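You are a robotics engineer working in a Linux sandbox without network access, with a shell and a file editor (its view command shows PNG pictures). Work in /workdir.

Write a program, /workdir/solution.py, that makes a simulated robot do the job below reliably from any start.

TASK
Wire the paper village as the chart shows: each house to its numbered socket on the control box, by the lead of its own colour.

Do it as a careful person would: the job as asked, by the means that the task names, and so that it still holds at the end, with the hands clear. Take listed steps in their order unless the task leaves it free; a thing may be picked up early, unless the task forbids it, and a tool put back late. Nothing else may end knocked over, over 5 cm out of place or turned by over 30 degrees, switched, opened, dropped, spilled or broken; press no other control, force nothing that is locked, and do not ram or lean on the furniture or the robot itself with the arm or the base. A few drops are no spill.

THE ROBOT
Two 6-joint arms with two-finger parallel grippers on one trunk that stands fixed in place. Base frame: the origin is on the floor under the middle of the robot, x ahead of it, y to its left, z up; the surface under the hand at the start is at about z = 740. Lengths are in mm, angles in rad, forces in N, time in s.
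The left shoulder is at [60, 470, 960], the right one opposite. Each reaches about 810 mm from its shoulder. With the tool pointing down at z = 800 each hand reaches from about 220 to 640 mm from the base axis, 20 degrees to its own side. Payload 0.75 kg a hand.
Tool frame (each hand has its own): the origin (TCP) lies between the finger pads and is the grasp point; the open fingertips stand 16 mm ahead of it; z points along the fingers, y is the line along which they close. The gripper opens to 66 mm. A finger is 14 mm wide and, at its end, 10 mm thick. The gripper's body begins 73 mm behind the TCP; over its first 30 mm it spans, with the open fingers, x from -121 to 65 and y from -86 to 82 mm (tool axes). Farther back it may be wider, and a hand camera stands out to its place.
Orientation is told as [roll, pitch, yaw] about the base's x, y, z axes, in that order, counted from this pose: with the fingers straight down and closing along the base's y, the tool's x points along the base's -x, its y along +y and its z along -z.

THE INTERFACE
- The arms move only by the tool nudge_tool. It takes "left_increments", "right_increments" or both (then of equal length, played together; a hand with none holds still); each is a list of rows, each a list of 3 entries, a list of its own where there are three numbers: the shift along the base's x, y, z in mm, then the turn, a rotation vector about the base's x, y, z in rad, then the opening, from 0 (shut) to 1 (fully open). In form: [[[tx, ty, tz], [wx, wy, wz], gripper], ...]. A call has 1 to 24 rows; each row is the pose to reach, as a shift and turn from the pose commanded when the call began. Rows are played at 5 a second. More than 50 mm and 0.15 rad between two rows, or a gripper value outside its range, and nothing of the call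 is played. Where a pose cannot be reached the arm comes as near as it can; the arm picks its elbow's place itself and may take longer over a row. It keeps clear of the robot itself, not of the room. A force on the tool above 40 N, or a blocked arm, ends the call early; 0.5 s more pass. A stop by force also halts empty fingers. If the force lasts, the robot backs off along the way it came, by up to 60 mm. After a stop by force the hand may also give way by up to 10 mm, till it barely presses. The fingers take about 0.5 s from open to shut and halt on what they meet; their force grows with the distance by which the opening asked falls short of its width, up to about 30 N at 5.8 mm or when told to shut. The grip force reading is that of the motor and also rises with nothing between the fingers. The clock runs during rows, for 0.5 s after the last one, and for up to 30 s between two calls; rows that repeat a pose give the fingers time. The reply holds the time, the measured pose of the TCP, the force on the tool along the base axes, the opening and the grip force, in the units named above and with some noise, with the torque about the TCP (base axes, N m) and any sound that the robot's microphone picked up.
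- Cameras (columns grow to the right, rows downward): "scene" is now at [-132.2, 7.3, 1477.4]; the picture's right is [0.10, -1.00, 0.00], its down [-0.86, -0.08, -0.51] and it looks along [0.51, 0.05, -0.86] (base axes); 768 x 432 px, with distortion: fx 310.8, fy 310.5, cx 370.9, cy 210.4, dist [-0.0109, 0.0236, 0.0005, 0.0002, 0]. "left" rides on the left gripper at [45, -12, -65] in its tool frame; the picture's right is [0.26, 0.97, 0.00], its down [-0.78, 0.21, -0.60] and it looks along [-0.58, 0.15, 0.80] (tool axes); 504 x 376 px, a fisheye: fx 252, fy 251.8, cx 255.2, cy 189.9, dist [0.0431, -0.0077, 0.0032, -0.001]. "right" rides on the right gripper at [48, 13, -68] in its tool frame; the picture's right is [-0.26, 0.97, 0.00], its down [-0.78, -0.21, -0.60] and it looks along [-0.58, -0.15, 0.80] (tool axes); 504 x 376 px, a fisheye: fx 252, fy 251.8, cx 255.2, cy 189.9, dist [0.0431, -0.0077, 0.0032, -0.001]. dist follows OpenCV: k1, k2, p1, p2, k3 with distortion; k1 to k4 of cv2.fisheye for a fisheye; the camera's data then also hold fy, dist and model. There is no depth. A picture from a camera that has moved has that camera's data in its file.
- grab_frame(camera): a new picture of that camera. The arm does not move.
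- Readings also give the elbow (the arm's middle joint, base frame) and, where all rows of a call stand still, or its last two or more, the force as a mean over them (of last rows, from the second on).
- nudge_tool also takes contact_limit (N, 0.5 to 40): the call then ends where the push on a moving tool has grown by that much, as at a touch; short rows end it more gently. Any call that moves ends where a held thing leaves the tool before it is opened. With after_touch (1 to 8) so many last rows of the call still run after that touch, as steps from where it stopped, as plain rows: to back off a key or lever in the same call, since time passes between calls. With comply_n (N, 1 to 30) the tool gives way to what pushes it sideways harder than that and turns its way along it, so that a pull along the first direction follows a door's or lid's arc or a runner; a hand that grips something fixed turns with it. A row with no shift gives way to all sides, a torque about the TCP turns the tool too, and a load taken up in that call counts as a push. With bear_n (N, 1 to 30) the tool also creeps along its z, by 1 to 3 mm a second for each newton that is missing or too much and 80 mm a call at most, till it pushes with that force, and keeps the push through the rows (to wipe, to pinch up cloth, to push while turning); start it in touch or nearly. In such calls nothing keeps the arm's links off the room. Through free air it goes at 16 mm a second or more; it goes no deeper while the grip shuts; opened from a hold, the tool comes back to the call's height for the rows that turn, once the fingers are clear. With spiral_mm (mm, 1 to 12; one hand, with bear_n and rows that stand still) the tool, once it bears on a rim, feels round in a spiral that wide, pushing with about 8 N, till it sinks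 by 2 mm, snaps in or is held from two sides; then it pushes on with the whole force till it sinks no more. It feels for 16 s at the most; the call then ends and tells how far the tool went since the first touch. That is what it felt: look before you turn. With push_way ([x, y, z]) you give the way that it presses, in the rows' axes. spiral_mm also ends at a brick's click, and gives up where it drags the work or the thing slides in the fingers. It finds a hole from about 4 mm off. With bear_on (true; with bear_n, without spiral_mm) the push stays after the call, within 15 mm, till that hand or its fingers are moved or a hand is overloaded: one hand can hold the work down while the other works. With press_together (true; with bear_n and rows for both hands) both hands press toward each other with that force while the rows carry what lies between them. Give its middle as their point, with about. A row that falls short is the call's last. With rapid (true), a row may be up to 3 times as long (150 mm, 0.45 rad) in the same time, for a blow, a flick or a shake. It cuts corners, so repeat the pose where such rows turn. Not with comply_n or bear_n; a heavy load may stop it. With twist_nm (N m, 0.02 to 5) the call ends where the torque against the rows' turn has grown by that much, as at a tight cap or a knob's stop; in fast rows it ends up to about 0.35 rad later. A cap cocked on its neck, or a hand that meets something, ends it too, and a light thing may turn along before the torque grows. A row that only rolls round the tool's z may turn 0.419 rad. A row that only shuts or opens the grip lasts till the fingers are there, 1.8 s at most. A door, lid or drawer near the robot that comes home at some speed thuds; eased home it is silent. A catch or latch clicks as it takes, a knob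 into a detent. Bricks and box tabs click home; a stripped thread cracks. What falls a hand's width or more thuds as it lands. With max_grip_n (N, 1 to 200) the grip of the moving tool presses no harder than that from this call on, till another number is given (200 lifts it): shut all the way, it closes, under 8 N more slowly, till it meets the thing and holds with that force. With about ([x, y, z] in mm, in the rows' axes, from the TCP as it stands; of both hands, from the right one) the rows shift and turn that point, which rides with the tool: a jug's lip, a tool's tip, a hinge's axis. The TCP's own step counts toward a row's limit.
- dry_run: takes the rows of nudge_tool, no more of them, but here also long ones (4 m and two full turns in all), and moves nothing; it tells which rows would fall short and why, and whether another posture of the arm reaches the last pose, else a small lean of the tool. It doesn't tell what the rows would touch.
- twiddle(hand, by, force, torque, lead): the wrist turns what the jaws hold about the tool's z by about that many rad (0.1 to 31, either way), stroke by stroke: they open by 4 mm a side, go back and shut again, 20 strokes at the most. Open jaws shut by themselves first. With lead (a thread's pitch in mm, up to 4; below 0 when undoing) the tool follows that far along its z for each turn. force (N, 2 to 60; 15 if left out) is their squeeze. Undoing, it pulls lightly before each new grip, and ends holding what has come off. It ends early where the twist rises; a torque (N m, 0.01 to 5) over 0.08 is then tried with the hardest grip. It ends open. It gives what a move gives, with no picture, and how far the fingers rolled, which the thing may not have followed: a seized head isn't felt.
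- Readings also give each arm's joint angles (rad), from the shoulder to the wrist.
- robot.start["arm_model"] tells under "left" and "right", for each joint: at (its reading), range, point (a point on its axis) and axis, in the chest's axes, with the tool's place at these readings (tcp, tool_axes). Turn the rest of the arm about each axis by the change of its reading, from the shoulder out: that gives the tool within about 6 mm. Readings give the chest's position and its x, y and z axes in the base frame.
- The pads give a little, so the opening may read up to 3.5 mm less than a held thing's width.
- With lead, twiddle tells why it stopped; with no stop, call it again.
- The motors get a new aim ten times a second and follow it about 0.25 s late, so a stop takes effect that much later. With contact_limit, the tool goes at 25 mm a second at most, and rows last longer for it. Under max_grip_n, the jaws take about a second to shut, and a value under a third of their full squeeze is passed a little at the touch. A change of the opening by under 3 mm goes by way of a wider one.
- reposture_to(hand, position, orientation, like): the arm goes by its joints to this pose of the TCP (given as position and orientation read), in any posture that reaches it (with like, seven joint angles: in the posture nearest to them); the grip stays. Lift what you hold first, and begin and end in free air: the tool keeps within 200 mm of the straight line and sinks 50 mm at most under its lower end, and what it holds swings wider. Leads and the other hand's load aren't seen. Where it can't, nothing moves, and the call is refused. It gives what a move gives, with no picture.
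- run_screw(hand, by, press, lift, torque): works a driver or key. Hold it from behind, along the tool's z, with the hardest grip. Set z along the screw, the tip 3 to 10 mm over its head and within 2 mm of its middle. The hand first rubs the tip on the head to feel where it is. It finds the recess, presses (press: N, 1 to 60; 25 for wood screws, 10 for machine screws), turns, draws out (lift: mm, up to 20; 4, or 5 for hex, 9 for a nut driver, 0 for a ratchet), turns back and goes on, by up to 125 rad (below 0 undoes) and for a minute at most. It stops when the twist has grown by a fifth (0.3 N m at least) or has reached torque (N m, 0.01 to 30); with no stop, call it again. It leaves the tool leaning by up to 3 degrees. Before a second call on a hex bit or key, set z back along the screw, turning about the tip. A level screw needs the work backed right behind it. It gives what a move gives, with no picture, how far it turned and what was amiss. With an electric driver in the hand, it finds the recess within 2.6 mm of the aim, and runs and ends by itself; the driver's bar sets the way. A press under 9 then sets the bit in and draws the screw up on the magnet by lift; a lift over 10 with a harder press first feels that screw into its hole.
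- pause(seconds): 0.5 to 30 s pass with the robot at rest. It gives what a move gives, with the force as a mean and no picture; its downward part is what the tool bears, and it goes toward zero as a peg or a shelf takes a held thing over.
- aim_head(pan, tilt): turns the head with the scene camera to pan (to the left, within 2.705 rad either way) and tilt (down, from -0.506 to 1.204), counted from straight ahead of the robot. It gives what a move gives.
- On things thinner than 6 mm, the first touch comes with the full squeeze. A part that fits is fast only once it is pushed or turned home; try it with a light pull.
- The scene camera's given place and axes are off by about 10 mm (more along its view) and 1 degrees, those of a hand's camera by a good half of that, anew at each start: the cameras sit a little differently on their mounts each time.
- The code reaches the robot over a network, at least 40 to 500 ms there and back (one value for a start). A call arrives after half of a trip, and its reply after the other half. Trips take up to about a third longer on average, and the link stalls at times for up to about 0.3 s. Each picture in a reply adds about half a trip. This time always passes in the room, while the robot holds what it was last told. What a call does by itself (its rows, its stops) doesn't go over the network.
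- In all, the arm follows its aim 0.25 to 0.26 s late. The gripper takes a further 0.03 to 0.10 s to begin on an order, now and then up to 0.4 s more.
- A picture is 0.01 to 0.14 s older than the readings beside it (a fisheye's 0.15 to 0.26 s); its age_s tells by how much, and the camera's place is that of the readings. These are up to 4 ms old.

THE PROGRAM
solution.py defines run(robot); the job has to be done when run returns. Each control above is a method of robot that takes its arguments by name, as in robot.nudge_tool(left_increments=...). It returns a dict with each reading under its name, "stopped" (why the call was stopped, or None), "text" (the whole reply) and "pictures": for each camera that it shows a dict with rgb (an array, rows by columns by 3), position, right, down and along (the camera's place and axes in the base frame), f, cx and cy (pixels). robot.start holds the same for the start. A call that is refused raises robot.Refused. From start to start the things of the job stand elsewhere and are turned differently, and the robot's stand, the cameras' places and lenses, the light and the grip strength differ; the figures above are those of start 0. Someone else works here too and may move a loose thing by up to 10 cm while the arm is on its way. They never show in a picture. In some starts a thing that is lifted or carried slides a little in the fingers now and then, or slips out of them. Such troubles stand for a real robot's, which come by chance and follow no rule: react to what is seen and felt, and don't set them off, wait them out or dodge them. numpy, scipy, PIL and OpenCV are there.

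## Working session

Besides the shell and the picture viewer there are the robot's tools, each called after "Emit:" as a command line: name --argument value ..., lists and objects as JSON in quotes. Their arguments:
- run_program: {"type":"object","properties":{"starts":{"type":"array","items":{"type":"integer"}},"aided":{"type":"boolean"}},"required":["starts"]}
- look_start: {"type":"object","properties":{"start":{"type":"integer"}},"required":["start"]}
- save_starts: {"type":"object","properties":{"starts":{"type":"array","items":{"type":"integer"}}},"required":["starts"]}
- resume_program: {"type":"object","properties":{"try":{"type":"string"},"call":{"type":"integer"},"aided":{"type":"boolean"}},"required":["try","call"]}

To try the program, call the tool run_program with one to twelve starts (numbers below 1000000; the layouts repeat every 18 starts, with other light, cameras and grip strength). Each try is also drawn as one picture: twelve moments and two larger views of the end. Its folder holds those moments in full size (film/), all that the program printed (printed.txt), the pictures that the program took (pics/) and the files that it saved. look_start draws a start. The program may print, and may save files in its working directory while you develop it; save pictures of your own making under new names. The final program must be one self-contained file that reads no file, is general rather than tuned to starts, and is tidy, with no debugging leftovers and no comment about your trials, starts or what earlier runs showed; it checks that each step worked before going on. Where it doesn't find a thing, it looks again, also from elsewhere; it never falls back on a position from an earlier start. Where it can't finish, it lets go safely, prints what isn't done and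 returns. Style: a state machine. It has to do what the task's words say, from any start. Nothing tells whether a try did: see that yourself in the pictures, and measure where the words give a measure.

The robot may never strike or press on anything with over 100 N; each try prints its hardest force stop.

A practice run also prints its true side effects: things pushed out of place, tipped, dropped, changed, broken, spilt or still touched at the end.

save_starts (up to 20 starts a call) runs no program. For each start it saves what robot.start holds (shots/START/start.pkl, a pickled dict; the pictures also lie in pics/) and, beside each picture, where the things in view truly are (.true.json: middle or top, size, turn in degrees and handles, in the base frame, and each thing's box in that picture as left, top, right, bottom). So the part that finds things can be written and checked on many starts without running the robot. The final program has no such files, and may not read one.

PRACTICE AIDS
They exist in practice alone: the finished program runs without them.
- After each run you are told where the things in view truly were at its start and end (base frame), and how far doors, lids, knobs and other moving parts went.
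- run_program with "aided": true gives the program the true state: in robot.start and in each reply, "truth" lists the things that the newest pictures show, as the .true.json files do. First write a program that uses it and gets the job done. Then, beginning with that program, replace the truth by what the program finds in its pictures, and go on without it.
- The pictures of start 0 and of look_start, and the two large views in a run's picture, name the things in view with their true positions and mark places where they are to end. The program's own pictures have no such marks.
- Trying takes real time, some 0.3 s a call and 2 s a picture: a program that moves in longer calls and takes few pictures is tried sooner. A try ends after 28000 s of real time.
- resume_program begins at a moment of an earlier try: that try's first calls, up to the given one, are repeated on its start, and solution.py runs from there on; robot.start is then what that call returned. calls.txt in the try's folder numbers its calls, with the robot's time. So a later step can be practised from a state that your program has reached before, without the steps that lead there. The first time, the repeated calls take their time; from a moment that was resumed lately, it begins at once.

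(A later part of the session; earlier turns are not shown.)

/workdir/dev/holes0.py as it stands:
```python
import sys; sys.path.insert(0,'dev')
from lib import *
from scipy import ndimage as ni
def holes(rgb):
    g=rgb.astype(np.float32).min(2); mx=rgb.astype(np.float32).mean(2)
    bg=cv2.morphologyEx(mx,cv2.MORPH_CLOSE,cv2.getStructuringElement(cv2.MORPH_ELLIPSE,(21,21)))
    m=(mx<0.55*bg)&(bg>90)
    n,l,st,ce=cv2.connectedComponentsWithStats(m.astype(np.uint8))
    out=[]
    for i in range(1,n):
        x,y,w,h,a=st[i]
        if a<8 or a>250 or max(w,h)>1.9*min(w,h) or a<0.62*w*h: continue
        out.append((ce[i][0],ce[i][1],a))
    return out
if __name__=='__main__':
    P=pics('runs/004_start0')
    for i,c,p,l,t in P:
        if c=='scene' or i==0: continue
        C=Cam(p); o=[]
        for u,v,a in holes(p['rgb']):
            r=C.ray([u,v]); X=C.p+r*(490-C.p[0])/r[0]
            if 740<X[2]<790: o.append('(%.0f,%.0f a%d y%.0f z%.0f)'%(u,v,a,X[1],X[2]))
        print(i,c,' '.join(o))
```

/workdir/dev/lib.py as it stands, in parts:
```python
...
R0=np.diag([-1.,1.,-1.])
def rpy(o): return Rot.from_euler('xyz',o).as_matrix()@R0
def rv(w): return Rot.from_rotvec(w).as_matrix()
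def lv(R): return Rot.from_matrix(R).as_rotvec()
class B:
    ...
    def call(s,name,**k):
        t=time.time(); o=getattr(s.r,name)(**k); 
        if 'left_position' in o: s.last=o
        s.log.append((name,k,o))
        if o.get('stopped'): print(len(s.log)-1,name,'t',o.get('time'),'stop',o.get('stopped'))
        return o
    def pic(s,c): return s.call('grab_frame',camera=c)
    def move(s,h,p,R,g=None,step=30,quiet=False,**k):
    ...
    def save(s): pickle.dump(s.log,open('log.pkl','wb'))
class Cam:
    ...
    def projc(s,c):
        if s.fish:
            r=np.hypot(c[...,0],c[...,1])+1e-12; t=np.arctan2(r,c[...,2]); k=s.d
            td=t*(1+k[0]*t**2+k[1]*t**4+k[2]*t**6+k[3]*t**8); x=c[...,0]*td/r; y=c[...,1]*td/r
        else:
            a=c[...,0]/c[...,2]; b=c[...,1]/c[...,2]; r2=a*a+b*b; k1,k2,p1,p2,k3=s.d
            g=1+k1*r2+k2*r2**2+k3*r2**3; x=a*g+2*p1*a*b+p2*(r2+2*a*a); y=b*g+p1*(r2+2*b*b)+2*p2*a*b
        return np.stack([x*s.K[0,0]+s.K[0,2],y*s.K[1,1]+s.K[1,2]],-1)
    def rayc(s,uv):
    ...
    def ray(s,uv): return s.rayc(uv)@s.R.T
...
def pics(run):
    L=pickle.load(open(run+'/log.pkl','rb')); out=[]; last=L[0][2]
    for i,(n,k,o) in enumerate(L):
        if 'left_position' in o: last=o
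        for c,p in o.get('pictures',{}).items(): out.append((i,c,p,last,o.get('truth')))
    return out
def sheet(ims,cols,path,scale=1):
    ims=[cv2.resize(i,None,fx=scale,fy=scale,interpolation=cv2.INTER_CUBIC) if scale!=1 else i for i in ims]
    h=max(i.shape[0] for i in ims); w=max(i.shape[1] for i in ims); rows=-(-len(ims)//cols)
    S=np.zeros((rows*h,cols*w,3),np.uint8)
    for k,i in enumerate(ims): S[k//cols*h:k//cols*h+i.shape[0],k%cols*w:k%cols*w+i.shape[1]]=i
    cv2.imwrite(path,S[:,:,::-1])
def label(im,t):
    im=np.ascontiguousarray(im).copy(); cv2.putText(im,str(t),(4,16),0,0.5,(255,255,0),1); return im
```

View /workdir/dev/v/a.png

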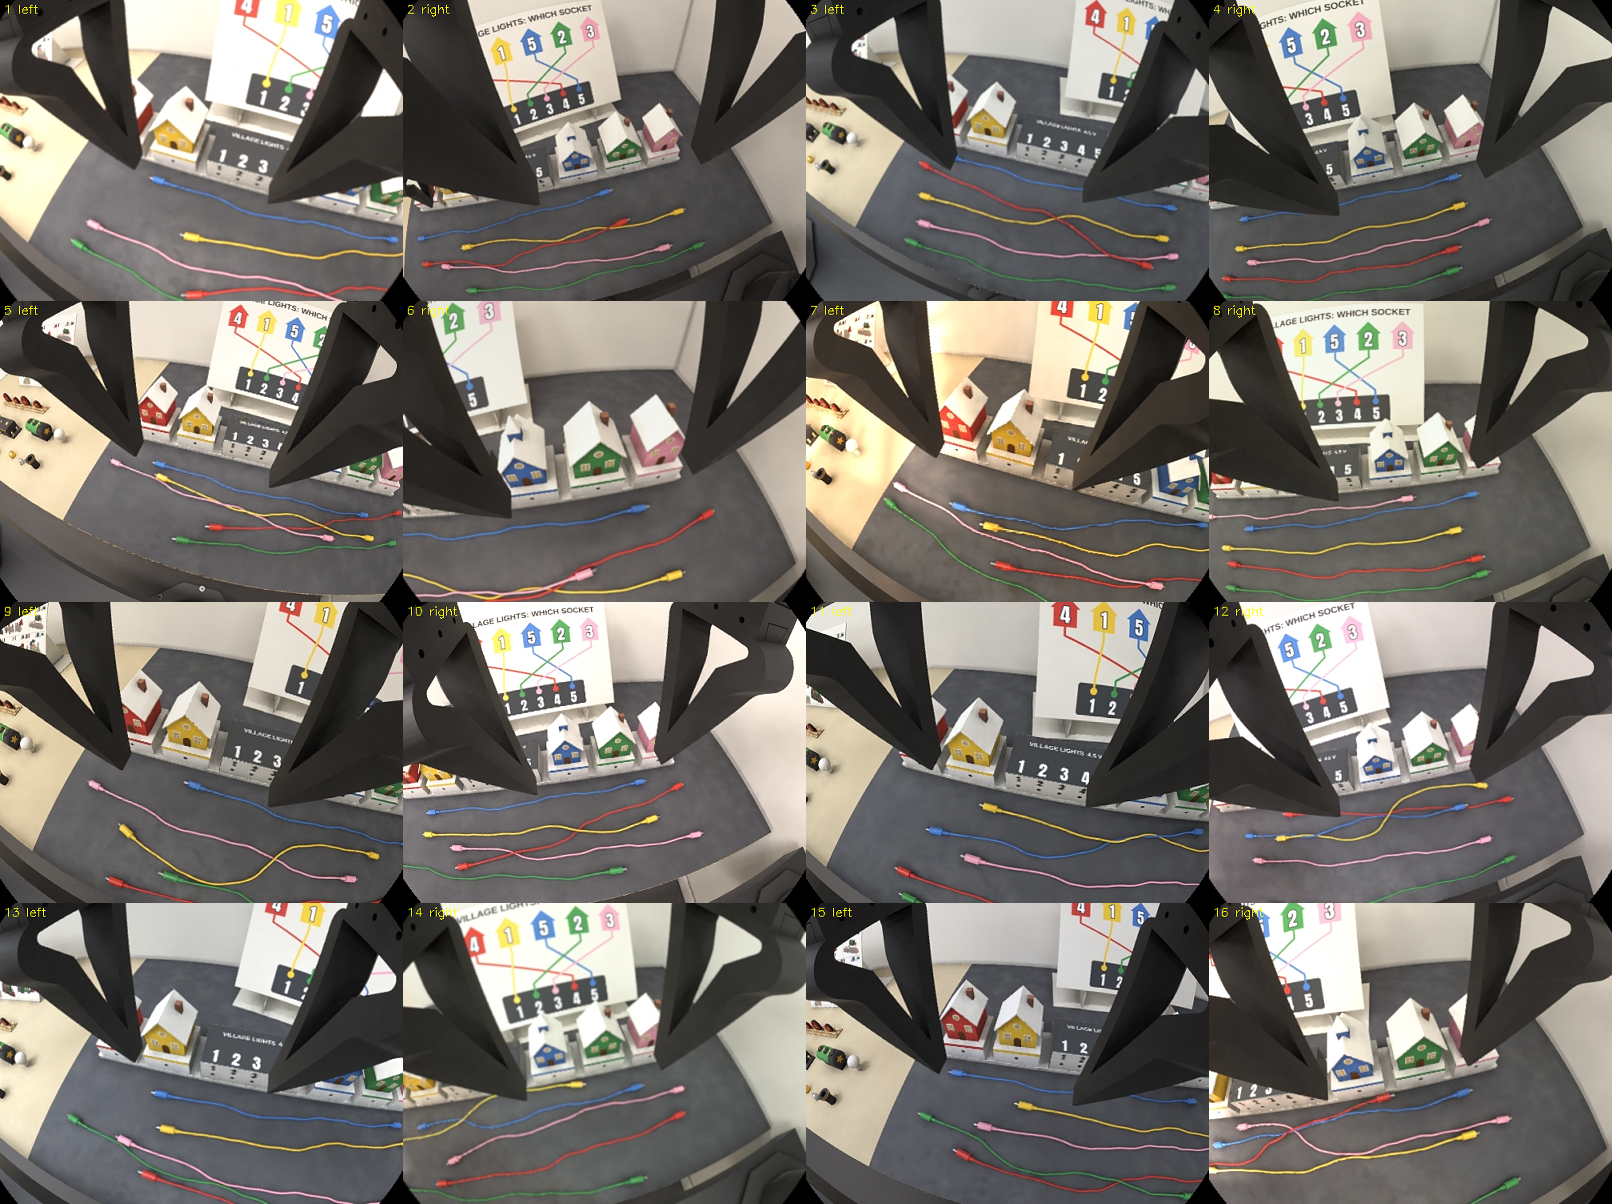

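```bash
cd /workdir; cat > dev/ba0.py <<'EOF'
import sys; sys.path.insert(0,'dev')
from lib import *
from holes0 import holes
from scipy import ndimage as ni
from scipy.optimize import least_squares
COL=['red','yellow','blue','green','pink']
def cmask(rgb):
    hsv=cv2.cvtColor(rgb.astype(np.float32)/255,cv2.COLOR_RGB2HSV); h,s,v=hsv[...,0],hsv[...,1],hsv[...,2]
    ok=v>0.2
    return {'red':ok&((h<14)|(h>348))&(s>0.5),'yellow':ok&(h>36)&(h<60)&(s>0.58),'blue':ok&(h>200)&(h<235)&(s>0.4),'green':ok&(h>100)&(h<160)&(s>0.35),'pink':(v>0.4)&(h>320)&(h<354)&(s>0.18)&(s<0.5)}
def feats(rgb):
    F=[('hole',u,v,a) for u,v,a in holes(rgb)]
    for c,m in cmask(rgb).items():
        hl=ni.binary_fill_holes(m)&~m
        l,n=ni.label(hl)
        for i in range(1,n+1):
            y,x=np.nonzero(l==i)
            if len(x)>25: F.append((c+'win',x.mean(),y.mean(),len(x)))
        dt=cv2.distanceTransform(m.astype(np.uint8),cv2.DIST_L2,5)
        l,n=ni.label(m)
        for i in range(1,n+1):
            mm=l==i; r=dt[mm].max()
            if r<2.5 or r>16: continue
            core=mm&(dt>0.72*r); l2,n2=ni.label(core)
            for j in range(1,n2+1):
                y,x=np.nonzero(l2==j); F.append((c+'blob',x.mean(),y.mean(),r))
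    return F
if __name__=='__main__':
    P=[q for q in pics('runs/004_start0') if q[1]!='scene' and q[0]>0]
    FF=[feats(q[2]['rgb']) for q in P]
    pickle.dump(FF,open('dev/ff.pkl','wb'))
    for (i,c,p,l,t),F in list(zip(P,FF)):
        if i not in (5,7,9,11,13,19,30,32,34,36,44): continue
        C=Cam(p); o=[]
        for n,u,v,a in F:
            if 'win' in n:
                r=C.ray([u,v]); X=C.p+r*(498-C.p[0])/r[0]; o.append('%s(a%d y%.0f z%.0f)'%(n,a,X[1],X[2]))
            if 'blob' in n:
                r=C.ray([u,v]); X=C.p+r*(640-C.p[0])/r[0]
                if 780<X[2]<860 and a<8: o.append('%s(r%.1f y%.0f z%.0f)'%(n,a,X[1],X[2]))
        print(i,c,' '.join(o))
EOF
python3 dev/ba0.py
```

```text
5 left redwin(a697 y254 z822) redwin(a681 y290 z822) redwin(a437 y272 z850)
7 left redwin(a559 y253 z822) yellowwin(a693 y180 z815) yellowwin(a434 y162 z843)
9 left redwin(a337 y255 z822) yellowwin(a677 y144 z815) yellowwin(a585 y181 z814) yellowwin(a405 y163 z842) yellowblob(r4.4 y77 z858) greenblob(r5.0 y30 z859)
11 left redblob(r5.4 y548 z844) redblob(r5.4 y-60 z860) yellowblob(r3.6 y79 z858) blueblob(r5.0 y-181 z812) greenblob(r5.2 y32 z859) pinkblob(r6.4 y-14 z859)
13 left redwin(a101 y272 z821) yellowblob(r2.8 y83 z859) greenblob(r5.0 y36 z859)
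19 left redblob(r6.0 y317 z798) redblob(r6.0 y335 z814) redblob(r6.0 y406 z829) bluewin(a195 y9 z930) blueblob(r3.6 y-182 z817)
30 right greenblob(r3.6 y-278 z817) greenblob(r3.6 y-277 z830) pinkwin(a692 y-361 z836) pinkwin(a736 y-401 z835) pinkwin(a428 y-381 z866)
32 right greenwin(a873 y-288 z826) greenwin(a498 y-269 z857) pinkwin(a712 y-371 z834) pinkwin(a385 y-393 z865)
34 right bluewin(a752 y-177 z826) greenwin(a860 y-257 z824) greenwin(a752 y-300 z823) greenwin(a502 y-279 z855) pinkwin(a205 y-412 z863) pinkblob(r6.0 y-508 z784) pinkblob(r6.0 y-518 z795) pinkblob(r3.0 y-418 z833)
36 right redblob(r5.0 y-72 z860) bluewin(a848 y-142 z824) bluewin(a812 y-184 z823) bluewin(a516 y-164 z854) greenblob(r3.0 y-439 z794)
44 right redblob(r4.4 y-76 z854) bluewin(a373 y-146 z817) bluewin(a364 y-187 z816) bluewin(a238 y-167 z846) bluewin(a174 y-89 z932) blueblob(r5.4 y-124 z853) greenwin(a193 y-131 z932) pinkwin(a69 y169 z516) pinkwin(a152 y-174 z932) pinkblob(r3.6 y-475 z787) pinkblob(r3.6 y-477 z790) pinkblob(r3.6 y-486 z799) pinkblob(r4.0 y-29 z857)
```

```bash
cd /workdir; cat > dev/ba1.py <<'EOF'
import sys; sys.path.insert(0,'dev')
from lib import *
from scipy.optimize import least_squares
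from scipy.sparse import lil_matrix
np.set_printoptions(suppress=True,precision=2,linewidth=200)
P=[q for q in pics('runs/004_start0') if q[1]!='scene' and q[0]>0]
FF=pickle.load(open('dev/ff.pkl','rb'))
L=[];
for y in [272,162,74,38,2,-34,-70,-158,-268,-378]: L.append(('hole',[487,y,766],0))
for c,y,z in [('red',272,821),('yellow',162,814),('blue',-158,820),('green',-268,820),('pink',-378,828)]:
    L+= [(c+'win',[495,y+18,z],0),(c+'win',[495,y-18,z],0),(c+'win',[495,y,z+28],0)]
for c,y in zip(['yellow','green','pink','red','blue'],[79,32,-14,-61,-108]): L.append((c+'blob',[640,y,858],0))
T=pickle.load(open('runs/004_start0/log.pkl','rb'))[0][2]['truth']
for t in T:
    if 'plug' in t['name']:
        a=np.radians(t['yaw']); d=np.array([-np.sin(a),np.cos(a),0])*np.sign(t['centre'][1]+50)
        L.append((t['name'].split()[0]+'blob',t['centre'],d))
X0=np.array([l[1] for l in L],float); D=np.array([np.zeros(3)+l[2] for l in L]); fixed=np.abs(D).sum(1)>0
C=[Cam(q[2]) for q in P]; n=len(C)
def unpack(x):
    dc=x[:6*n].reshape(n,6); X=X0+x[6*n:-1].reshape(-1,3)+D*x[-1]; return dc,X
def pr(i,dc,X):
    c=(X-C[i].p-dc[i,:3])@(rv(dc[i,3:]/200)@C[i].R); return C[i].projc(c)
x=np.zeros(6*n+3*len(L)+1)
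for thr in (22,14,8,5,3):
    dc,X=unpack(x); M=[]
    for i in range(n):
        U=pr(i,dc,X)
        for nm,u,v,a in FF[i]:
            c=[j for j in range(len(L)) if L[j][0]==nm]
            if not c: continue
            d=np.hypot(U[c,0]-u,U[c,1]-v); k=d.argmin()
            if d[k]<thr and 8<u<496: M.append((i,c[k],u,v))
    M=np.array(M); I=M[:,0].astype(int); J=M[:,1].astype(int)
    def res(x):
        dc,X=unpack(x); r=np.zeros((len(M),2))
        for i in range(n):
            k=I==i; r[k]=pr(i,dc,X[J[k]])-M[k,2:]
        r[fixed[J]]*=0.5
        return np.r_[r.ravel(),x[:6*n]/30,(x[6*n:-1].reshape(-1,3)/np.where(fixed,0.4,100)[:,None]).ravel(),x[-1]/20]
    s=least_squares(res,x,loss='soft_l1',f_scale=0.7,max_nfev=25); x=s.x
    r=s.fun[:2*len(M)]; print(thr,len(M),np.median(abs(r)))
dc,X=unpack(x)
for j,l in enumerate(L): print(l[0],X[j],(J==j).sum())
print('axial',x[-1])
out=[]
for i in range(n):
    h=P[i][1]; l=P[i][3]; tp=np.array(l[h+'_position']); dR=rv(dc[i,3:]/200)
    dt=C[i].p+dc[i,:3]+dR@(tp-C[i].p)-tp
    print(P[i][0],h,(I==i).sum(),'tcp',tp,'dcam',dc[i,:3],'dtcp',dt,'deg',np.degrees(dc[i,3:]/200))
    out.append((h,l,C[i].p+dc[i,:3],dR@C[i].R,C[i].p,C[i].R,(I==i).sum()))
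pickle.dump((out,L,X),open('dev/ba1.pkl','wb'))
EOF
time python3 dev/ba1.py
```

```text
22 236 0.3937026971611317
14 239 0.12511324565969062
8 242 0.10837062761805782
5 241 0.09118401839000434
3 239 0.08385131325478312
hole [470.18 279.18 772.46] 5
hole [470.6  169.72 772.14] 8
hole [470.59  81.95 772.3 ] 10
hole [470.75  46.18 772.1 ] 8
hole [470.87  10.21 772.1 ] 9
hole [470.66 -25.59 772.42] 11
hole [470.3  -61.47 772.71] 8
hole [ 470.69 -149.46  772.44] 6
hole [ 470.53 -258.56  773.04] 9
hole [ 471.11 -370.41  772.53] 7
redwin [484.14 297.85 826.48] 2
redwin [484.02 260.91 826.71] 6
redwin [483.93 279.45 854.09] 3
yellowwin [484.27 188.32 818.67] 4
yellowwin [484.54 151.35 818.62] 3
yellowwin [484.47 169.79 846.04] 4
bluewin [ 484.36 -130.58  821.3 ] 5
bluewin [ 482.2  -167.42  821.71] 3
bluewin [ 482.81 -149.17  848.8 ] 2
greenwin [ 488.49 -240.    821.44] 3
greenwin [ 487.1  -278.02  821.71] 4
greenwin [ 488.71 -259.37  849.83] 4
pinkwin [ 485.51 -351.94  829.86] 4
pinkwin [ 485.39 -389.42  829.86] 3
pinkwin [ 486.34 -370.8   857.52] 5
yellowblob [625.33  83.28 857.  ] 9
greenblob [624.4   37.16 857.07] 13
pinkblob [624.7   -8.67 857.5 ] 11
redblob [623.11 -54.42 857.22] 13
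blueblob [ 622.76 -100.44  857.2 ] 10
greenblob [230.   251.81 746.  ] 0
greenblob [ 226.   -271.81  746.  ] 0
redblob [421.99  92.78 746.06] 13
redblob [ 331.22 -419.84  746.  ] 2
pinkblob [420.83 328.81 746.98] 7
pinkblob [ 316.04 -180.81  746.  ] 0
yellowblob [292.21 227.83 746.  ] 0
yellowblob [ 372.01 -286.74  746.01] 5
blueblob [442.95 177.82 745.97] 12
blueblob [ 420.96 -344.88  745.97] 8
axial -1.1924480212189246
5 left 7 tcp [410.8 286.6 800.5] dcam [-15.57   9.7    1.95] dtcp [-14.92   8.8    3.06] deg [ 0.14 -0.86 -0.77]
7 left 8 tcp [408.  198.9 798.4] dcam [-14.2    9.01   6.41] dtcp [-14.68   8.8    5.27] deg [ 0.6   1.01 -0.44]
9 left 13 tcp [411.9 122.  799.3] dcam [-13.2    8.82   7.99] dtcp [-14.06   8.57   6.05] deg [ 0.6   1.64 -0.49]
11 left 9 tcp [410.1  39.5 796.7] dcam [-12.77   9.77   7.29] dtcp [-13.53   8.93   5.36] deg [ 0.5   1.63 -0.9 ]
13 left 12 tcp [411.6 -39.5 797.5] dcam [-12.12   9.77   8.03] dtcp [-13.05   8.4    5.58] deg [ 0.47  2.03 -1.32]
15 left 9 tcp [410.1 -75.1 797.9] dcam [-11.39   9.36   7.45] dtcp [-12.26   7.71   5.07] deg [ 0.61  2.   -1.6 ]
17 left 10 tcp [394.4 -84.5 801.2] dcam [-11.71   9.3    8.83] dtcp [-12.62   7.42   6.2 ] deg [ 0.46  2.16 -1.7 ]
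19 left 12 tcp [340.1  40.9 830.2] dcam [-12.44   8.77   8.9 ] dtcp [-13.46   8.17   6.49] deg [ 0.74  2.03 -0.82]
21 left 14 tcp [336.1 195.8 838.3] dcam [-12.97   8.97   8.55] dtcp [-13.83   8.73   6.64] deg [ 0.69  1.62 -0.51]
23 left 9 tcp [397.8 280.  877.7] dcam [-11.54   6.76  11.64] dtcp [-11.85   4.98  10.92] deg [-0.75  0.55 -1.04]
25 left 12 tcp [402.7 123.8 881.9] dcam [-9.24  7.69 12.98] dtcp [-10.51   5.78  11.22] deg [-0.58  1.63 -1.35]
27 left 13 tcp [404.3 -40.  878.3] dcam [-7.77  8.97 14.11] dtcp [-9.28  6.08 11.87] deg [-0.45  2.12 -2.43]
30 right 6 tcp [ 405.1 -403.5  801.9] dcam [ 4.13 -1.66  3.58] dtcp [ 2.8   4.25 -0.65] deg [-0.56  3.33  4.83]
32 right 6 tcp [ 412.1 -323.2  799.2] dcam [3.92 6.87 0.26] dtcp [ 3.12  9.33 -2.15] deg [-0.68  1.92  2.19]
34 right 9 tcp [ 410.5 -239.2  798.6] dcam [ 2.88  5.51 -5.56] dtcp [ 3.85  9.39 -4.57] deg [-1.04 -0.61  3.41]
36 right 7 tcp [ 409.8 -161.   799.8] dcam [ 2.28  2.96 -5.46] dtcp [ 3.56  7.29 -4.09] deg [-0.99 -0.89  3.72]
38 right 8 tcp [412.9 -80.6 797.1] dcam [ 3.44  3.62 -8.32] dtcp [ 5.19  6.97 -5.54] deg [-1.22 -1.9   3.06]
40 right 10 tcp [408.5  -0.7 798.9] dcam [ 3.19  3.25 -9.52] dtcp [ 5.15  5.9  -5.96] deg [-1.23 -2.5   2.54]
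42 right 12 tcp [341.1   2.9 818.8] dcam [ 3.89  3.98 -8.53] dtcp [ 5.74  7.16 -5.22] deg [-0.79 -2.38  2.73]
44 right 12 tcp [ 339.6 -156.5  841.3] dcam [ 3.92  4.88 -6.22] dtcp [ 5.41  8.36 -3.97] deg [-1.08 -1.54  3.1 ]
46 right 12 tcp [ 340.8 -318.8  835.6] dcam [ 3.2   3.01 -6.17] dtcp [ 4.64  6.96 -4.19] deg [-0.97 -1.34  3.4 ]
48 right 7 tcp [ 396.  -400.8  880.9] dcam [ 5.87 -5.19 -4.99] dtcp [ 7.55 -3.46 -3.49] deg [-1.81 -1.05  3.25]
50 right 9 tcp [ 401.  -243.7  878.8] dcam [-3.92 -7.76 -0.3 ] dtcp [-0.74 -1.71  2.14] deg [ 0.94 -2.41  4.77]
52 right 13 tcp [402.2 -81.4 876.5] dcam [  3.8    2.86 -11.14] dtcp [ 6.65  3.25 -8.09] deg [-1.74 -2.45  1.94]
real	1m23.845s
user	1m29.439s
sys	0m0.580s
```

```bash
cd /workdir; cat >> dev/lib.py <<'EOF'
def chain(model,q,chest=np.array([0,0,960.])):
    A=np.eye(3); t=np.zeros(3); pts=[]; ax=[]
    for j in range(7):
        a=np.array(model['axis'][j]); p=np.array(model['point'][j])
        if not a.any(): continue
        pts.append(A@p+t+chest); ax.append(A@a)
        Rj=rv(a/np.linalg.norm(a)*(q[j]-model['at'][j])); t=t+A@(p-Rj@p); A=A@Rj
    return np.array(pts),np.array(ax),A@np.array(model['tcp'])+t+chest,A@np.array(model['tool_axes']).T
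EOF
cat > dev/kin0.py <<'EOF'
import sys; sys.path.insert(0,'dev')
from lib import *
np.set_printoptions(suppress=True,precision=2,linewidth=200)
out,L,X=pickle.load(open('dev/ba1.pkl','rb'))
st=pickle.load(open('runs/004_start0/log.pkl','rb'))[0][2]
for h in ('left','right'):
    A=[];b=[];W=[]
    for k,(hh,l,p,R,p0,Rr,n) in enumerate(out):
        if hh!=h: continue
        pts,ax,tcp,Rt=chain(st['arm_model'][h],l[h+'_joint angles'])
        Rm=rpy(l[h+'_orientation']); tp=np.array(l[h+'_position'])
        if h=='left': print(tcp-tp,np.degrees(lv(Rt@Rm.T)),Rm.T@(p0-tp), np.array(l[h+'_joint angles']))
        if k in (12,13,21,22): continue
        J=np.vstack([np.cross(ax,p0-pts).T,ax.T*100])
        com=[(pts[2]+pts[1])/2,(pts[2]+pts[4])/2,(pts[4]+tcp)/2]; m=[0.8,0.8,0.8]
        tau=np.array([sum(ax[j]@np.cross(com[i]-pts[j],[0,0,-9.8*m[i]]) for i in range(3) if j<=(1,3,5)[i])/1000 for j in range(6)])
        M=np.zeros((6,6)); M[:3,:3]=Rm; M[3:,3:]=Rm*100
        A.append(np.hstack([M*[6,6,6,.01,.01,.01],J*0.03,J*tau*0.02])); b.append(np.r_[p-p0,lv(R@Rr.T)*100])
    A=np.vstack(A); b=np.concatenate(b)
    for n in (12,18):
        a=A[:,:n]; x=np.linalg.solve(a.T@a/0.25+np.eye(n),a.T@b/0.25); print(h,n,x[:3]*6,np.degrees(x[3:6]*.01),np.degrees(x[6:12]*.03),np.degrees(x[12:]*.02)); r=(b-a@x).reshape(-1,6); print(np.sqrt((r**2).mean(0)))
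    print(r)
EOF
python3 dev/kin0.py
```

```text
[ 0.17 -0.12 -0.16] [ 0.06 -0.02  0.07] [ 46.38 -12.48 -63.97] [ 0.63  0.32  0.    2.25 -1.14  0.33  1.69]
[ 0.03 -0.29  0.24] [-0.1  -0.05  0.03] [ 46.33 -12.86 -64.8 ] [ 0.83  0.44  0.    2.03 -0.94  0.49  1.64]
[0.05 0.26 0.26] [-0.02  0.01  0.13] [ 46.91 -12.67 -64.82] [ 0.94  0.57  0.    1.76 -0.76  0.63  1.53]
[-0.48 -0.27 -0.18] [-0.01  0.05  0.02] [ 46.41 -13.26 -64.17] [ 1.04  0.76  0.    1.41 -0.63  0.81  1.45]
[-0.46 -0.31  0.39] [-0.03  0.04 -0.05] [ 46.39 -13.17 -64.65] [ 1.11  1.01  0.    0.9  -0.54  1.06  1.33]
[-0.62 -0.39 -0.09] [-0.01  0.01  0.04] [ 46.52 -13.   -64.8 ] [ 1.14  1.23  0.    0.46 -0.49  1.26  1.24]
[ 0.33 -0.23  0.13] [-0.1  -0.05 -0.09] [ 47.49 -12.28 -63.07] [ 1.17  1.24  0.    0.41 -0.49  1.3   1.25]
[ 0.29  0.58 -0.67] [0.15 0.03 0.03] [ 46.93 -11.64 -64.25] [ 1.17  0.61  0.    1.57 -0.65  0.87  1.57]
[ 0.4  -0.5   0.31] [-0.08 -0.09 -0.16] [ 47.02 -12.03 -64.64] [ 0.99  0.23  0.    2.19 -0.85  0.57  1.68]
[-0.24 -0.23 -0.26] [-0.06  0.04 -0.14] [ 46.29 -12.76 -64.87] [ 0.56  0.17  0.    2.02 -0.14  0.79  0.66]
[ 0.03 -0.34 -0.21] [-0.06 -0.03  0.01] [ 46.33 -12.88 -64.47] [ 0.85  0.46  0.    1.54 -0.18  1.01  0.94]
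[ 0.21 -0.01 -0.15] [-0.04 -0.11  0.06] [ 46.46 -12.68 -64.3 ] [ 1.03  1.13  0.    0.31 -0.18  1.6   1.03]
left 12 [ 10.84   5.36 -12.77] [-0.4   0.34  0.26] [-0.93 -0.29  0.04  2.04 -0.49 -3.04] []
[0.84 0.54 1.69 0.25 0.95 0.29]
left 18 [  9.59   4.38 -14.67] [ 0.09 -0.02  0.26] [-0.97  0.42  0.23  1.98 -0.19 -3.07] [ 0.   -0.05 -0.09  0.89  1.79  0.  ]
[0.59 0.5  1.66 0.25 0.98 0.26]
[[-0.92 -0.01 -4.63 -0.68 -2.97 -0.73]
 [-0.44 -0.63 -0.11  0.05 -0.13 -0.07]
 [-0.28 -0.75  1.15  0.11  0.63  0.09]
 [-0.63  0.42 -0.01 -0.01  0.15 -0.21]
 [-0.45  0.74  0.08  0.01  0.33 -0.14]
 [ 0.13  0.41 -0.88  0.24  0.02  0.17]
 [-0.19  0.38  0.46 -0.1   0.26  0.12]
 [ 0.16  0.34  1.97  0.12  0.55 -0.04]
 [ 1.05  0.08  2.23 -0.03  0.65 -0.08]
 [-0.21 -0.84 -0.61  0.03 -0.71  0.18]
 [ 0.73 -0.34  0.09  0.19  0.45  0.17]
 [ 0.81  0.26 -0.12  0.34  0.78  0.28]]
right 12 [-3.2   3.15  3.82] [-0.38 -0.39 -0.03] [ 0.69  0.79  0.   -2.84 -0.48 -0.1 ] []
[0.36 0.72 0.87 0.2  0.54 0.31]
right 18 [-2.24  2.59  6.18] [ 0.14 -0.2  -0.04] [ 0.7  -0.24  0.25 -2.76 -0.83 -0.17] [ 0.    0.09 -0.02 -0.37  0.02 -0.  ]
[0.32 0.77 0.73 0.22 0.48 0.3 ]
[[ 0.41  0.97  0.64 -0.06  0.5  -0.2 ]
 [-0.6  -1.16  1.43  0.21  0.83  0.7 ]
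 [ 0.33 -0.29 -0.46 -0.01 -0.18  0.05]
 [-0.34 -0.37 -0.44  0.13 -0.41 -0.02]
 [ 0.05  0.4  -0.02  0.36 -0.07  0.17]
 [ 0.19  0.99 -0.14 -0.33  0.22 -0.25]
 [-0.11 -0.92 -1.16 -0.14 -0.79 -0.28]
 [ 0.11  0.44  0.07 -0.28 -0.16 -0.13]]
```

```bash
cd /workdir; python3 -c "
import sys; sys.path.insert(0,'dev')
from lib import *
ims=[]
for s in [0,1,3,5,7,9]:
    d=pickle.load(open(f'shots/{s}/start.pkl','rb'))
    im=d['pictures']['left']['rgb'][::-1,::-1][110:280,110:400]
    im=(255*(im/255.)**0.55).astype(np.uint8)
    ims.append(label(cv2.resize(im,None,fx=2.6,fy=2.6,interpolation=cv2.INTER_CUBIC),f'{s}'))
sheet(ims,2,'dev/v/a.png')
"
```

```text
(no output)
```

View /workdir/dev/v/a.png

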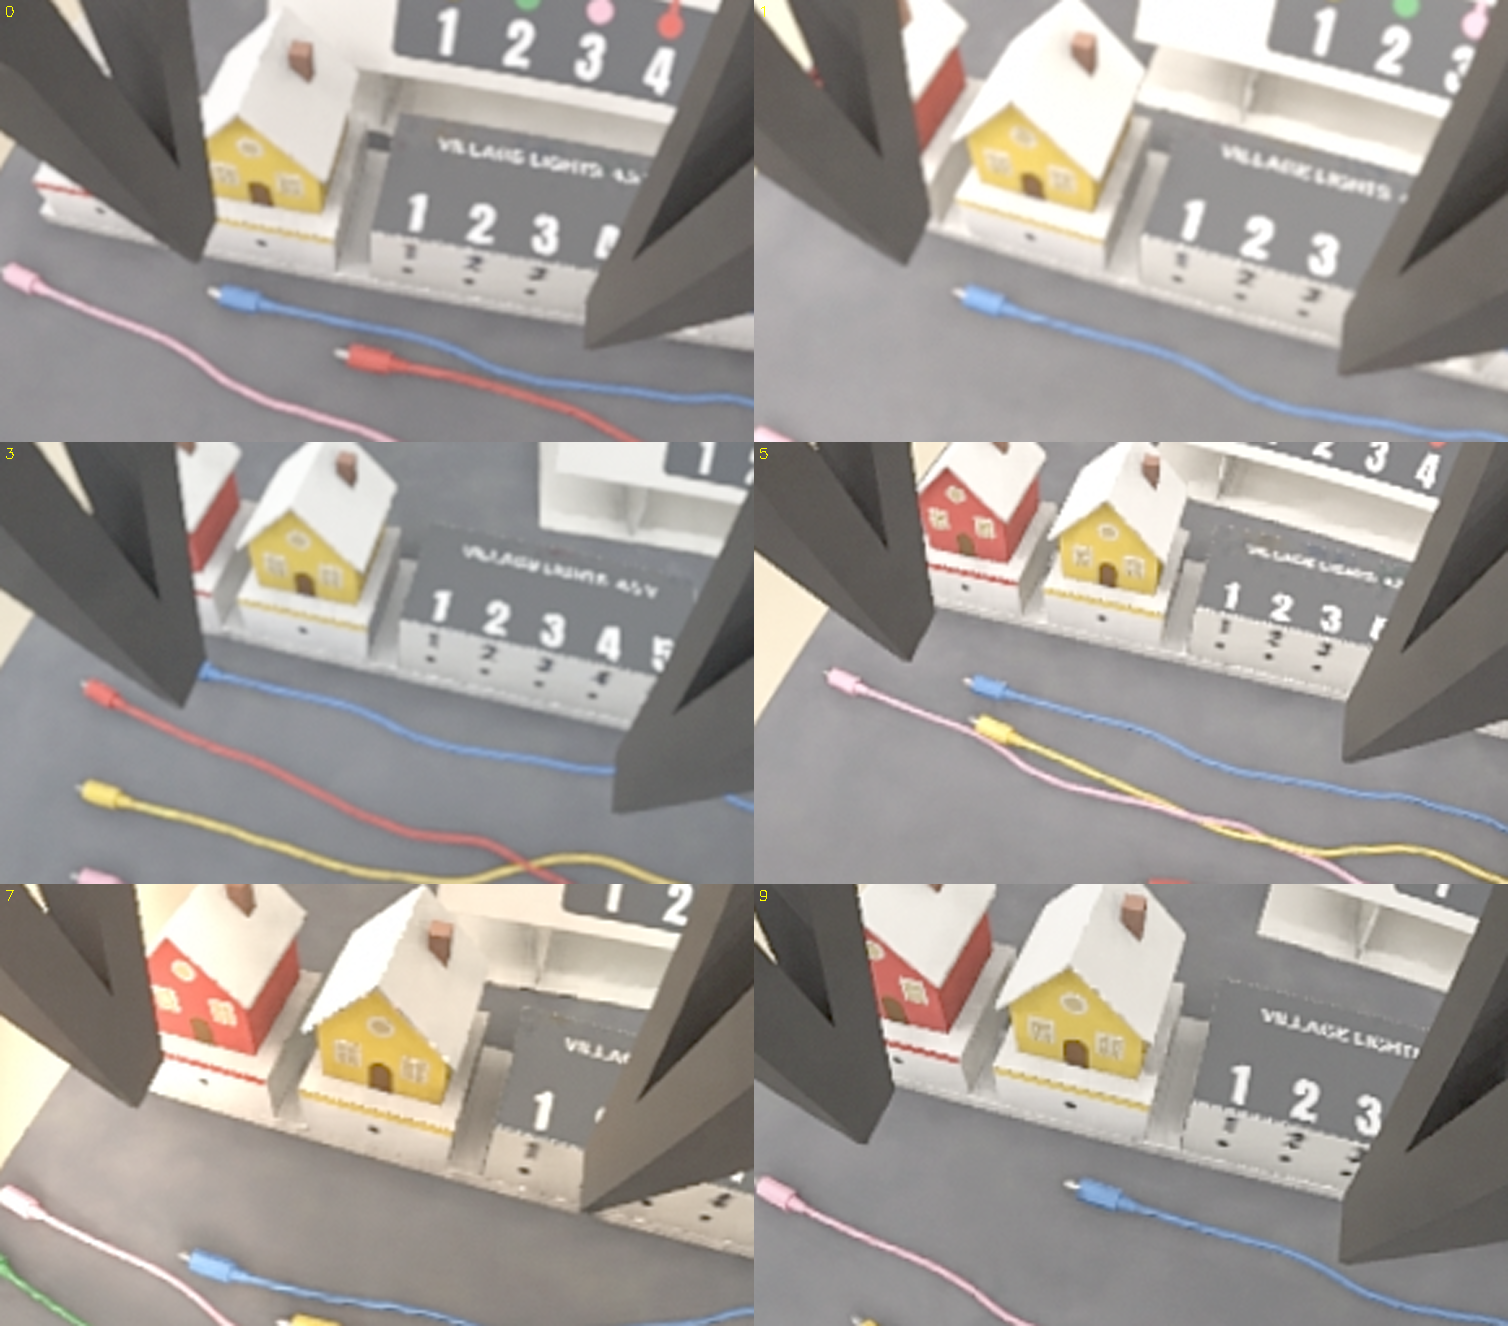

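```bash
cd /workdir; cat > dev/fing0.py <<'EOF'
import sys; sys.path.insert(0,'dev')
from lib import *
from scipy.optimize import least_squares
from scipy import ndimage as ni
np.set_printoptions(suppress=True,precision=2,linewidth=200)
def toolcam(d,h,p=None):
    p=p or d['pictures'][h]; C=Cam(p); Rm=rpy(d[h+'_orientation']); tp=np.array(d[h+'_position'])
    return C,Rm.T@(C.p-tp),Rm.T@C.R
if __name__=='__main__':
    S=[pickle.load(open(f'shots/{s}/start.pkl','rb')) for s in range(18)]
    for h in ('left','right'):
        a=[toolcam(d,h) for d in S]; print(h,np.mean([x[1] for x in a],0),np.std([x[1] for x in a],0)); print(np.round(Rot.from_matrix([x[2] for x in a]).mean().as_matrix(),4).tolist(), np.degrees(Rot.from_matrix([x[2]@a[0][2].T for x in a]).as_rotvec().std(0)))
    d=S[0]; C,t,R=toolcam(d,'left')
    def px(p): return np.array([503-(110+(p[0]+.5)/2.6-.5),375-(110+(p[1]+.5)/2.6-.5)])
    U=np.array([px(p) for p in [(203,262),(215,222),(586,349),(590,296)]])
    def res(x):
        X=np.array([[x[3],33,16],[-x[3],33,16],[x[3],-33,16],[-x[3],-33,16]])
        return (C.projc((X-t-x[:3])@R)-U).ravel()
    s=least_squares(res,[0,0,0,5]); print(s.x,s.fun)
    tt=t+s.x[:3]
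    for p,sg in (((180,0),1),((690,0),-1)):
        r=R@C.rayc(px(p)); print(tt+r*(33*sg-tt[1])/r[1])
    n=[]
    for p,q,sg in (((0,130),(203,262),1),((753,292),(586,349),-1)):
        n.append(np.cross(R@C.rayc(px(p)),R@C.rayc(px(q)))*[1,sg,1])
    v=np.cross(*n); print(v/v[2])
EOF
python3 dev/fing0.py
```

```text
left [ 47.59 -12.81 -66.95] [0.82 0.94 0.76]
[[0.256, -0.7758, -0.5767], [0.9667, 0.2056, 0.1525], [0.0003, -0.5965, 0.8026]] [0.06 0.07 0.05]
right [ 47.67  12.51 -67.94] [0.44 0.53 0.17]
[[-0.256, -0.7756, -0.577], [0.9667, -0.2055, -0.1527], [-0.0001, -0.5969, 0.8023]] [0.08 0.05 0.06]
[  6.23   4.94 -15.26   4.55] [ 1.14  0.57 -1.65  1.33  0.23 -0.02  0.14 -1.81]
[ -9.29  33.   -28.25]
[-23.62 -33.   -32.23]
[-0.39  0.06  1.  ]
```

```bash
cd /workdir; cat > dev/kin1.py <<'EOF'
import sys; sys.path.insert(0,'dev')
from lib import *
np.set_printoptions(suppress=True,precision=4,linewidth=200)
out,L,X=pickle.load(open('dev/ba1.pkl','rb'))
st=pickle.load(open('runs/004_start0/log.pkl','rb'))[0][2]
h='left'; A=[];b=[]
for k,(hh,l,p,R,p0,Rr,n) in enumerate(out):
    if hh!=h or k==0: continue
    pts,ax,tcp,Rt=chain(st['arm_model'][h],l[h+'_joint angles'])
    Rm=rpy(l[h+'_orientation'])
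    J=np.vstack([np.cross(ax,p0-pts).T,ax.T*100]); M=np.zeros((6,6)); M[:3,:3]=Rm; M[3:,3:]=Rm*100
    A.append(np.hstack([M*[1,1,1,.01,.01,.01],J*0.03])); b.append(np.r_[p-p0-Rm@[6.2,4.9,-15.2],lv(R@Rr.T)*100])
A=np.vstack(A); b=np.concatenate(b)
x=np.linalg.solve(A.T@A/0.25+np.eye(12),A.T@b/0.25); print(x[:3],x[3:6]*.01,list(np.round(x[6:]*.03,4)))
EOF
python3 dev/kin1.py
```

```text
[1.8564 0.1537 0.681 ] [-0.0012  0.0062  0.0018] [np.float64(-0.0131), np.float64(-0.0015), np.float64(0.0026), np.float64(0.0333), np.float64(-0.0046), np.float64(-0.0495)]
```

```bash
cd /workdir; cat > dev/exp.py <<'EOF'
from lib import *
DQ=np.array([-0.0131,-0.0015,0.0026,0.0333,-0.0046,-0.0495])
MODEL=pickle.load(open('/workdir/shots/0/start.pkl','rb'))['arm_model']
def grip(a,pitch):
    a=np.array(a,float); z=np.array([0,0,-1.])*np.cos(pitch)+a*np.sin(pitch); x=-a*np.cos(pitch)-np.array([0,0,1.])*np.sin(pitch)
    return np.array([x,np.cross(z,x),z]).T
class E(B):
    def pose(s,h):
        p,R=B.pose(s,h)
        if h!='left': return p,R
        pts,ax,_,_=chain(MODEL[h],s.last[h+'_joint angles'])
        return p+DQ@np.cross(ax,p-pts), rv(DQ@ax)@R
    def go(s,h,p,R,n=2,**k):
        for i in range(n): s.move(h,p,R,**k)
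    def gripto(s,h,g):
        s.g[h]=g; o=s.call('nudge_tool',**{h+'_increments':[[[0,0,0],[0,0,0],g]]*2}); print('grip',o[h+'_gripper_width'],o[h+'_gripper_force'],o[h+'_wrist_force'])
    def plugs(s,o,c): print([(t['centre'],t['yaw'],t['tilt']) for t in o['truth'] if t['name']==c+' plug'])
EOF
cat > solution.py <<'EOF'
import sys; sys.path.insert(0,'/workdir/dev')
from exp import *
def run(robot):
    b=E(robot); h='left'
    b.move('right',[330,-400,1000],R0)
    a=np.array([np.sin(0.02),np.cos(0.02),0]); th=np.radians(28); R=grip(a,th)
    c=np.array([422,91,746.])
    tcp=c-R[:,2]*13.5
    b.move(h,tcp+[-30,0,200],R); b.pic(h)
    b.go(h,tcp+[0,0,60],R,g=0.45); b.pic(h)
    b.go(h,tcp+[0,0,20],R,n=3); b.pic(h)
    b.go(h,tcp+[0,0,4],R,n=3,step=8); b.pic(h)
    b.go(h,tcp,R,n=2); b.pic(h)
    b.gripto(h,0); b.plugs(b.pic(h),'red')
    b.go(h,tcp+[0,0,50],R,n=1); b.plugs(b.pic(h),'red')
    a=np.array([1.,0,0]); R=grip(a,th)
    hole=np.array([470.5,279.2,772.4])
    tcp=hole-a*25-R[:,2]*13.5
    b.go(h,tcp+[-60,-50,30],R,n=1); b.plugs(b.pic(h),'red'); b.pic('scene')
    b.go(h,tcp+[-30,0,0],R,n=3); b.plugs(b.pic(h),'red')
    b.go(h,tcp+[-6,0,0],R,n=5); b.plugs(b.pic(h),'red')
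    b.save()
EOF
```

```text
(no output)
```

Emit:
run_program --starts '[0]' --aided true

```text
start 0: the program ran to its end; ended at 36 s after 34 calls; force stops 0; side effects: vl red lead a is still touched; picture: runs/005_start0/film.png
truly, at the start (base frame, mm): green lead middle [228.0, -10.0, 743.0]; green plug middle [230.0, 253.0, 746.0], turned 0.0 degrees; green plug middle [226.0, -273.0, 746.0], turned 0.0 degrees; red lead middle [382.0, -164.0, 743.0]; red plug middle [422.0, 94.0, 746.0], turned -1.0 degrees; red plug middle [331.0, -421.0, 746.0], turned -11.0 degrees; pink lead middle [370.0, 73.0, 743.0]; pink plug middle [421.0, 330.0, 747.0], turned -9.0 degrees; pink plug middle [316.0, -182.0, 746.0], turned -2.0 degrees; yellow lead middle [323.0, -30.0, 743.0]; yellow plug middle [292.0, 229.0, 746.0], turned 10.0 degrees; yellow plug middle [372.0, -288.0, 746.0], turned 6.0 degrees; blue lead middle [432.0, -84.0, 743.0]; blue plug middle [443.0, 179.0, 746.0], turned -1.0 degrees; blue plug middle [421.0, -346.0, 746.0], turned -2.0 degrees; wiring chart middle [683.0, -10.0, 903.0], turned -91.0 degrees
truly, at the end (base frame, mm): green lead middle [228.0, -10.0, 743.0]; green plug middle [230.0, 253.0, 746.0], turned 0.0 degrees; green plug middle [226.0, -273.0, 746.0], turned 0.0 degrees; red lead middle [354.0, 64.0, 748.0]; red plug middle [437.0, 280.0, 770.0], turned -90.0 degrees; red plug middle [340.0, -197.0, 747.0], turned 176.0 degrees; pink lead middle [370.0, 73.0, 743.0]; pink plug middle [421.0, 330.0, 747.0], turned -9.0 degrees; pink plug middle [316.0, -182.0, 747.0], turned -4.0 degrees; yellow lead middle [322.0, -31.0, 744.0]; yellow plug middle [293.0, 229.0, 747.0], turned 10.0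 degrees; yellow plug middle [372.0, -288.0, 747.0], turned 12.0 degrees; blue lead middle [429.0, -83.0, 743.0]; blue plug middle [441.0, 180.0, 747.0], turned -7.0 degrees; blue plug middle [421.0, -346.0, 747.0], turned -2.0 degrees; smoke puff middle [395.0, 555.0, 764.0], turned -90.0 degrees
1 -0.1] F [1.6, -2.7, 0.3] q [0.939, 1.223, 0.0, 0.525, -0.332, 1.78, 2.519]
11 left [421.3  86.3 773. ] err [-0.6  1.7 11.1] [-0.3 -0.1  0. ] F [1.5, -0.8, 1.6] q [0.937, 1.225, 0.0, 0.534, -0.332, 1.768, 2.525]
12 left [421.1  86.8 768.2] err [-0.7  2.2  6.3] [-0.3 -0.1  0. ] F [0.7, -0.3, 0.8] q [0.937, 1.227, 0.0, 0.545, -0.332, 1.756, 2.529]
13 left [420.3  87.6 763.8] err [-1.6  3.   1.9] [-0.   0.1  0.1] F [-1.4, 2.4, 2.4] q [0.937, 1.232, 0.0, 0.552, -0.33, 1.749, 2.531]
15 left [420.1  88.3 758.8] err [-1.8  3.6  0.9] [ 0.1 -0.2  0.1] F [5.4, -8.5, 4.8] q [0.939, 1.234, 0.0, 0.565, -0.333, 1.733, 2.538]
16 left [420.1  88.1 758.7] err [-1.8  3.5  0.8] [ 0.1 -0.4 -0.1] F [6.5, -9.9, 4.1] q [0.941, 1.232, 0.0, 0.567, -0.335, 1.731, 2.539]
grip 11.5 30.2 [-6.7, 9.4, 4.2]
[([420.0, 94.0, 747.0], -1.0, 90), ([331.0, -421.0, 747.0], -11.0, 90)]
20 left [419.   87.6 791.3] err [ -2.9   2.9 -16.6] [0.8 1.  0.3] F [0.3, -1.0, -3.8] q [0.939, 1.22, 0.0, 0.489, -0.332, 1.843, 2.505]
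[([418.0, 93.0, 779.0], 1.0, 91), ([330.0, -421.0, 747.0], -11.0, 90)]
22 left [381.9 225.6 830.3] err [ 2.8 -3.6 16. ] [-3.1  2.5  1.1] F [3.3, -3.7, -3.3] q [0.799, 0.26, 0.0, 2.154, -0.7, 0.466, 1.429]
[([385.0, 225.0, 818.0], -94.0, 88), ([348.0, -241.0, 747.0], 160.0, 90)]
25 left [409.1 278.5 794.6] err [-0.1 -0.7 10.3] [-1.1 -0.8 -0.2] F [0.3, -0.9, 3.2] q [0.653, 0.339, 0.0, 2.241, -1.15, 0.311, 1.726]
26 left [405.6 283.9 780.7] err [-3.5  4.7 -3.6] [0.6 0.3 0. ] F [-2.5, 2.9, 1.2] q [0.651, 0.375, 0.0, 2.241, -1.189, 0.319, 1.763]
27 left [408.7 280.6 782.2] err [-0.4  1.4 -2.1] [0.  0.1 0.1] F [-2.0, 2.3, 1.9] q [0.651, 0.377, 0.0, 2.231, -1.173, 0.316, 1.752]
[([413.0, 281.0, 770.0], -90.0, 90), ([340.0, -198.0, 747.0], 180.0, 90)]
29 left [432.1 276.  786.6] err [-1.1 -3.2  2.3] [-0.3 -0.1 -0.3] F [-3.3, 2.3, 1.7] q [0.618, 0.403, 0.0, 2.15, -1.045, 0.318, 1.581]
30 left [434.5 277.8 785. ] err [ 1.3 -1.4  0.7] [-0.3 -0.1 -0.3] F [-4.0, 1.5, 2.2] q [0.611, 0.41, 0.0, 2.147, -1.052, 0.312, 1.585]
31 left [435.1 280.5 784. ] err [ 1.9  1.3 -0.3] [ 0.2 -0.2  0.2] F [-0.5, 1.3, 2.0] q [0.609, 0.414, 0.0, 2.147, -1.066, 0.319, 1.6]
32 left [435.4 280.7 784.1] err [ 2.2  1.5 -0.3] [ 0.1 -0.2  0.5] F [0.1, 1.1, 2.1] q [0.609, 0.414, 0.0, 2.147, -1.073, 0.321, 1.613]
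33 left [433.2 280.2 782.9] err [ 0.   1.  -1.4] [-0.1  0.5  0.4] F [-0.6, 0.8, -0.1] q [0.609, 0.414, 0.0, 2.147, -1.033, 0.321, 1.576]
[([437.0, 280.0, 770.0], -90.0, 90), ([340.0, -197.0, 747.0], 176.0, 90)]
```

```bash
cd /workdir; head -14 runs/005_start0/printed.txt; python3 -c "
import sys; sys.path.insert(0,'dev')
from lib import *
P=pics('runs/005_start0')
sheet([label(p['rgb'][::-1,::-1],i) for i,c,p,l,t in P if c=='left' and i>2][:9],3,f'dev/v/a.png')
"
```

```text
1 right [ 329.3 -398.7 1002.8] err [-0.7  1.3  2.8] [0.3 0.4 0.1] F [4.5, 1.7, 0.8] q [0.255, -0.241, 0.0, 2.023, 0.007, 1.365, 0.25]
2 left [386.   83.8 960.3] err [-5.9 -0.8  2.4] [ -0.2   5.  -10. ] F [2.1, -3.6, -0.4] q [0.99, 1.014, 0.0, 0.325, -0.368, 2.182, 2.241]
4 left [418.2  88.5 821.3] err [-3.7  3.9  3.4] [0.4 0.3 0.7] F [-7.2, 9.2, 0.8] q [0.939, 1.145, 0.0, 0.534, -0.333, 1.859, 2.51]
5 left [422.7  83.6 817.1] err [ 0.8 -1.1 -0.8] [-0.3 -0.2  0.6] F [-0.2, 1.1, 1.4] q [0.939, 1.189, 0.0, 0.459, -0.339, 1.874, 2.501]
7 left [423.4  84.8 782. ] err [1.5 0.1 4.1] [-0.2 -0.3 -0.4] F [1.2, -0.5, 1.5] q [0.939, 1.22, 0.0, 0.511, -0.337, 1.789, 2.512]
8 left [422.2  85.1 776.8] err [ 0.4  0.4 -1.2] [-0.3 -0.  -0.1] F [1.2, -0.5, 0.9] q [0.939, 1.223, 0.0, 0.522, -0.332, 1.778, 2.517]
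9 left [421.4  86.1 775.9] err [-0.5  1.4 -2.1] [-0.   0.1 -0.1] F [1.6, -2.7, 0.3] q [0.939, 1.223, 0.0, 0.525, -0.332, 1.78, 2.519]
11 left [421.3  86.3 773. ] err [-0.6  1.7 11.1] [-0.3 -0.1  0. ] F [1.5, -0.8, 1.6] q [0.937, 1.225, 0.0, 0.534, -0.332, 1.768, 2.525]
12 left [421.1  86.8 768.2] err [-0.7  2.2  6.3] [-0.3 -0.1  0. ] F [0.7, -0.3, 0.8] q [0.937, 1.227, 0.0, 0.545, -0.332, 1.756, 2.529]
13 left [420.3  87.6 763.8] err [-1.6  3.   1.9] [-0.   0.1  0.1] F [-1.4, 2.4, 2.4] q [0.937, 1.232, 0.0, 0.552, -0.33, 1.749, 2.531]
15 left [420.1  88.3 758.8] err [-1.8  3.6  0.9] [ 0.1 -0.2  0.1] F [5.4, -8.5, 4.8] q [0.939, 1.234, 0.0, 0.565, -0.333, 1.733, 2.538]
16 left [420.1  88.1 758.7] err [-1.8  3.5  0.8] [ 0.1 -0.4 -0.1] F [6.5, -9.9, 4.1] q [0.941, 1.232, 0.0, 0.567, -0.335, 1.731, 2.539]
grip 11.5 30.2 [-6.7, 9.4, 4.2]
[([420.0, 94.0, 747.0], -1.0, 90), ([331.0, -421.0, 747.0], -11.0, 90)]
```

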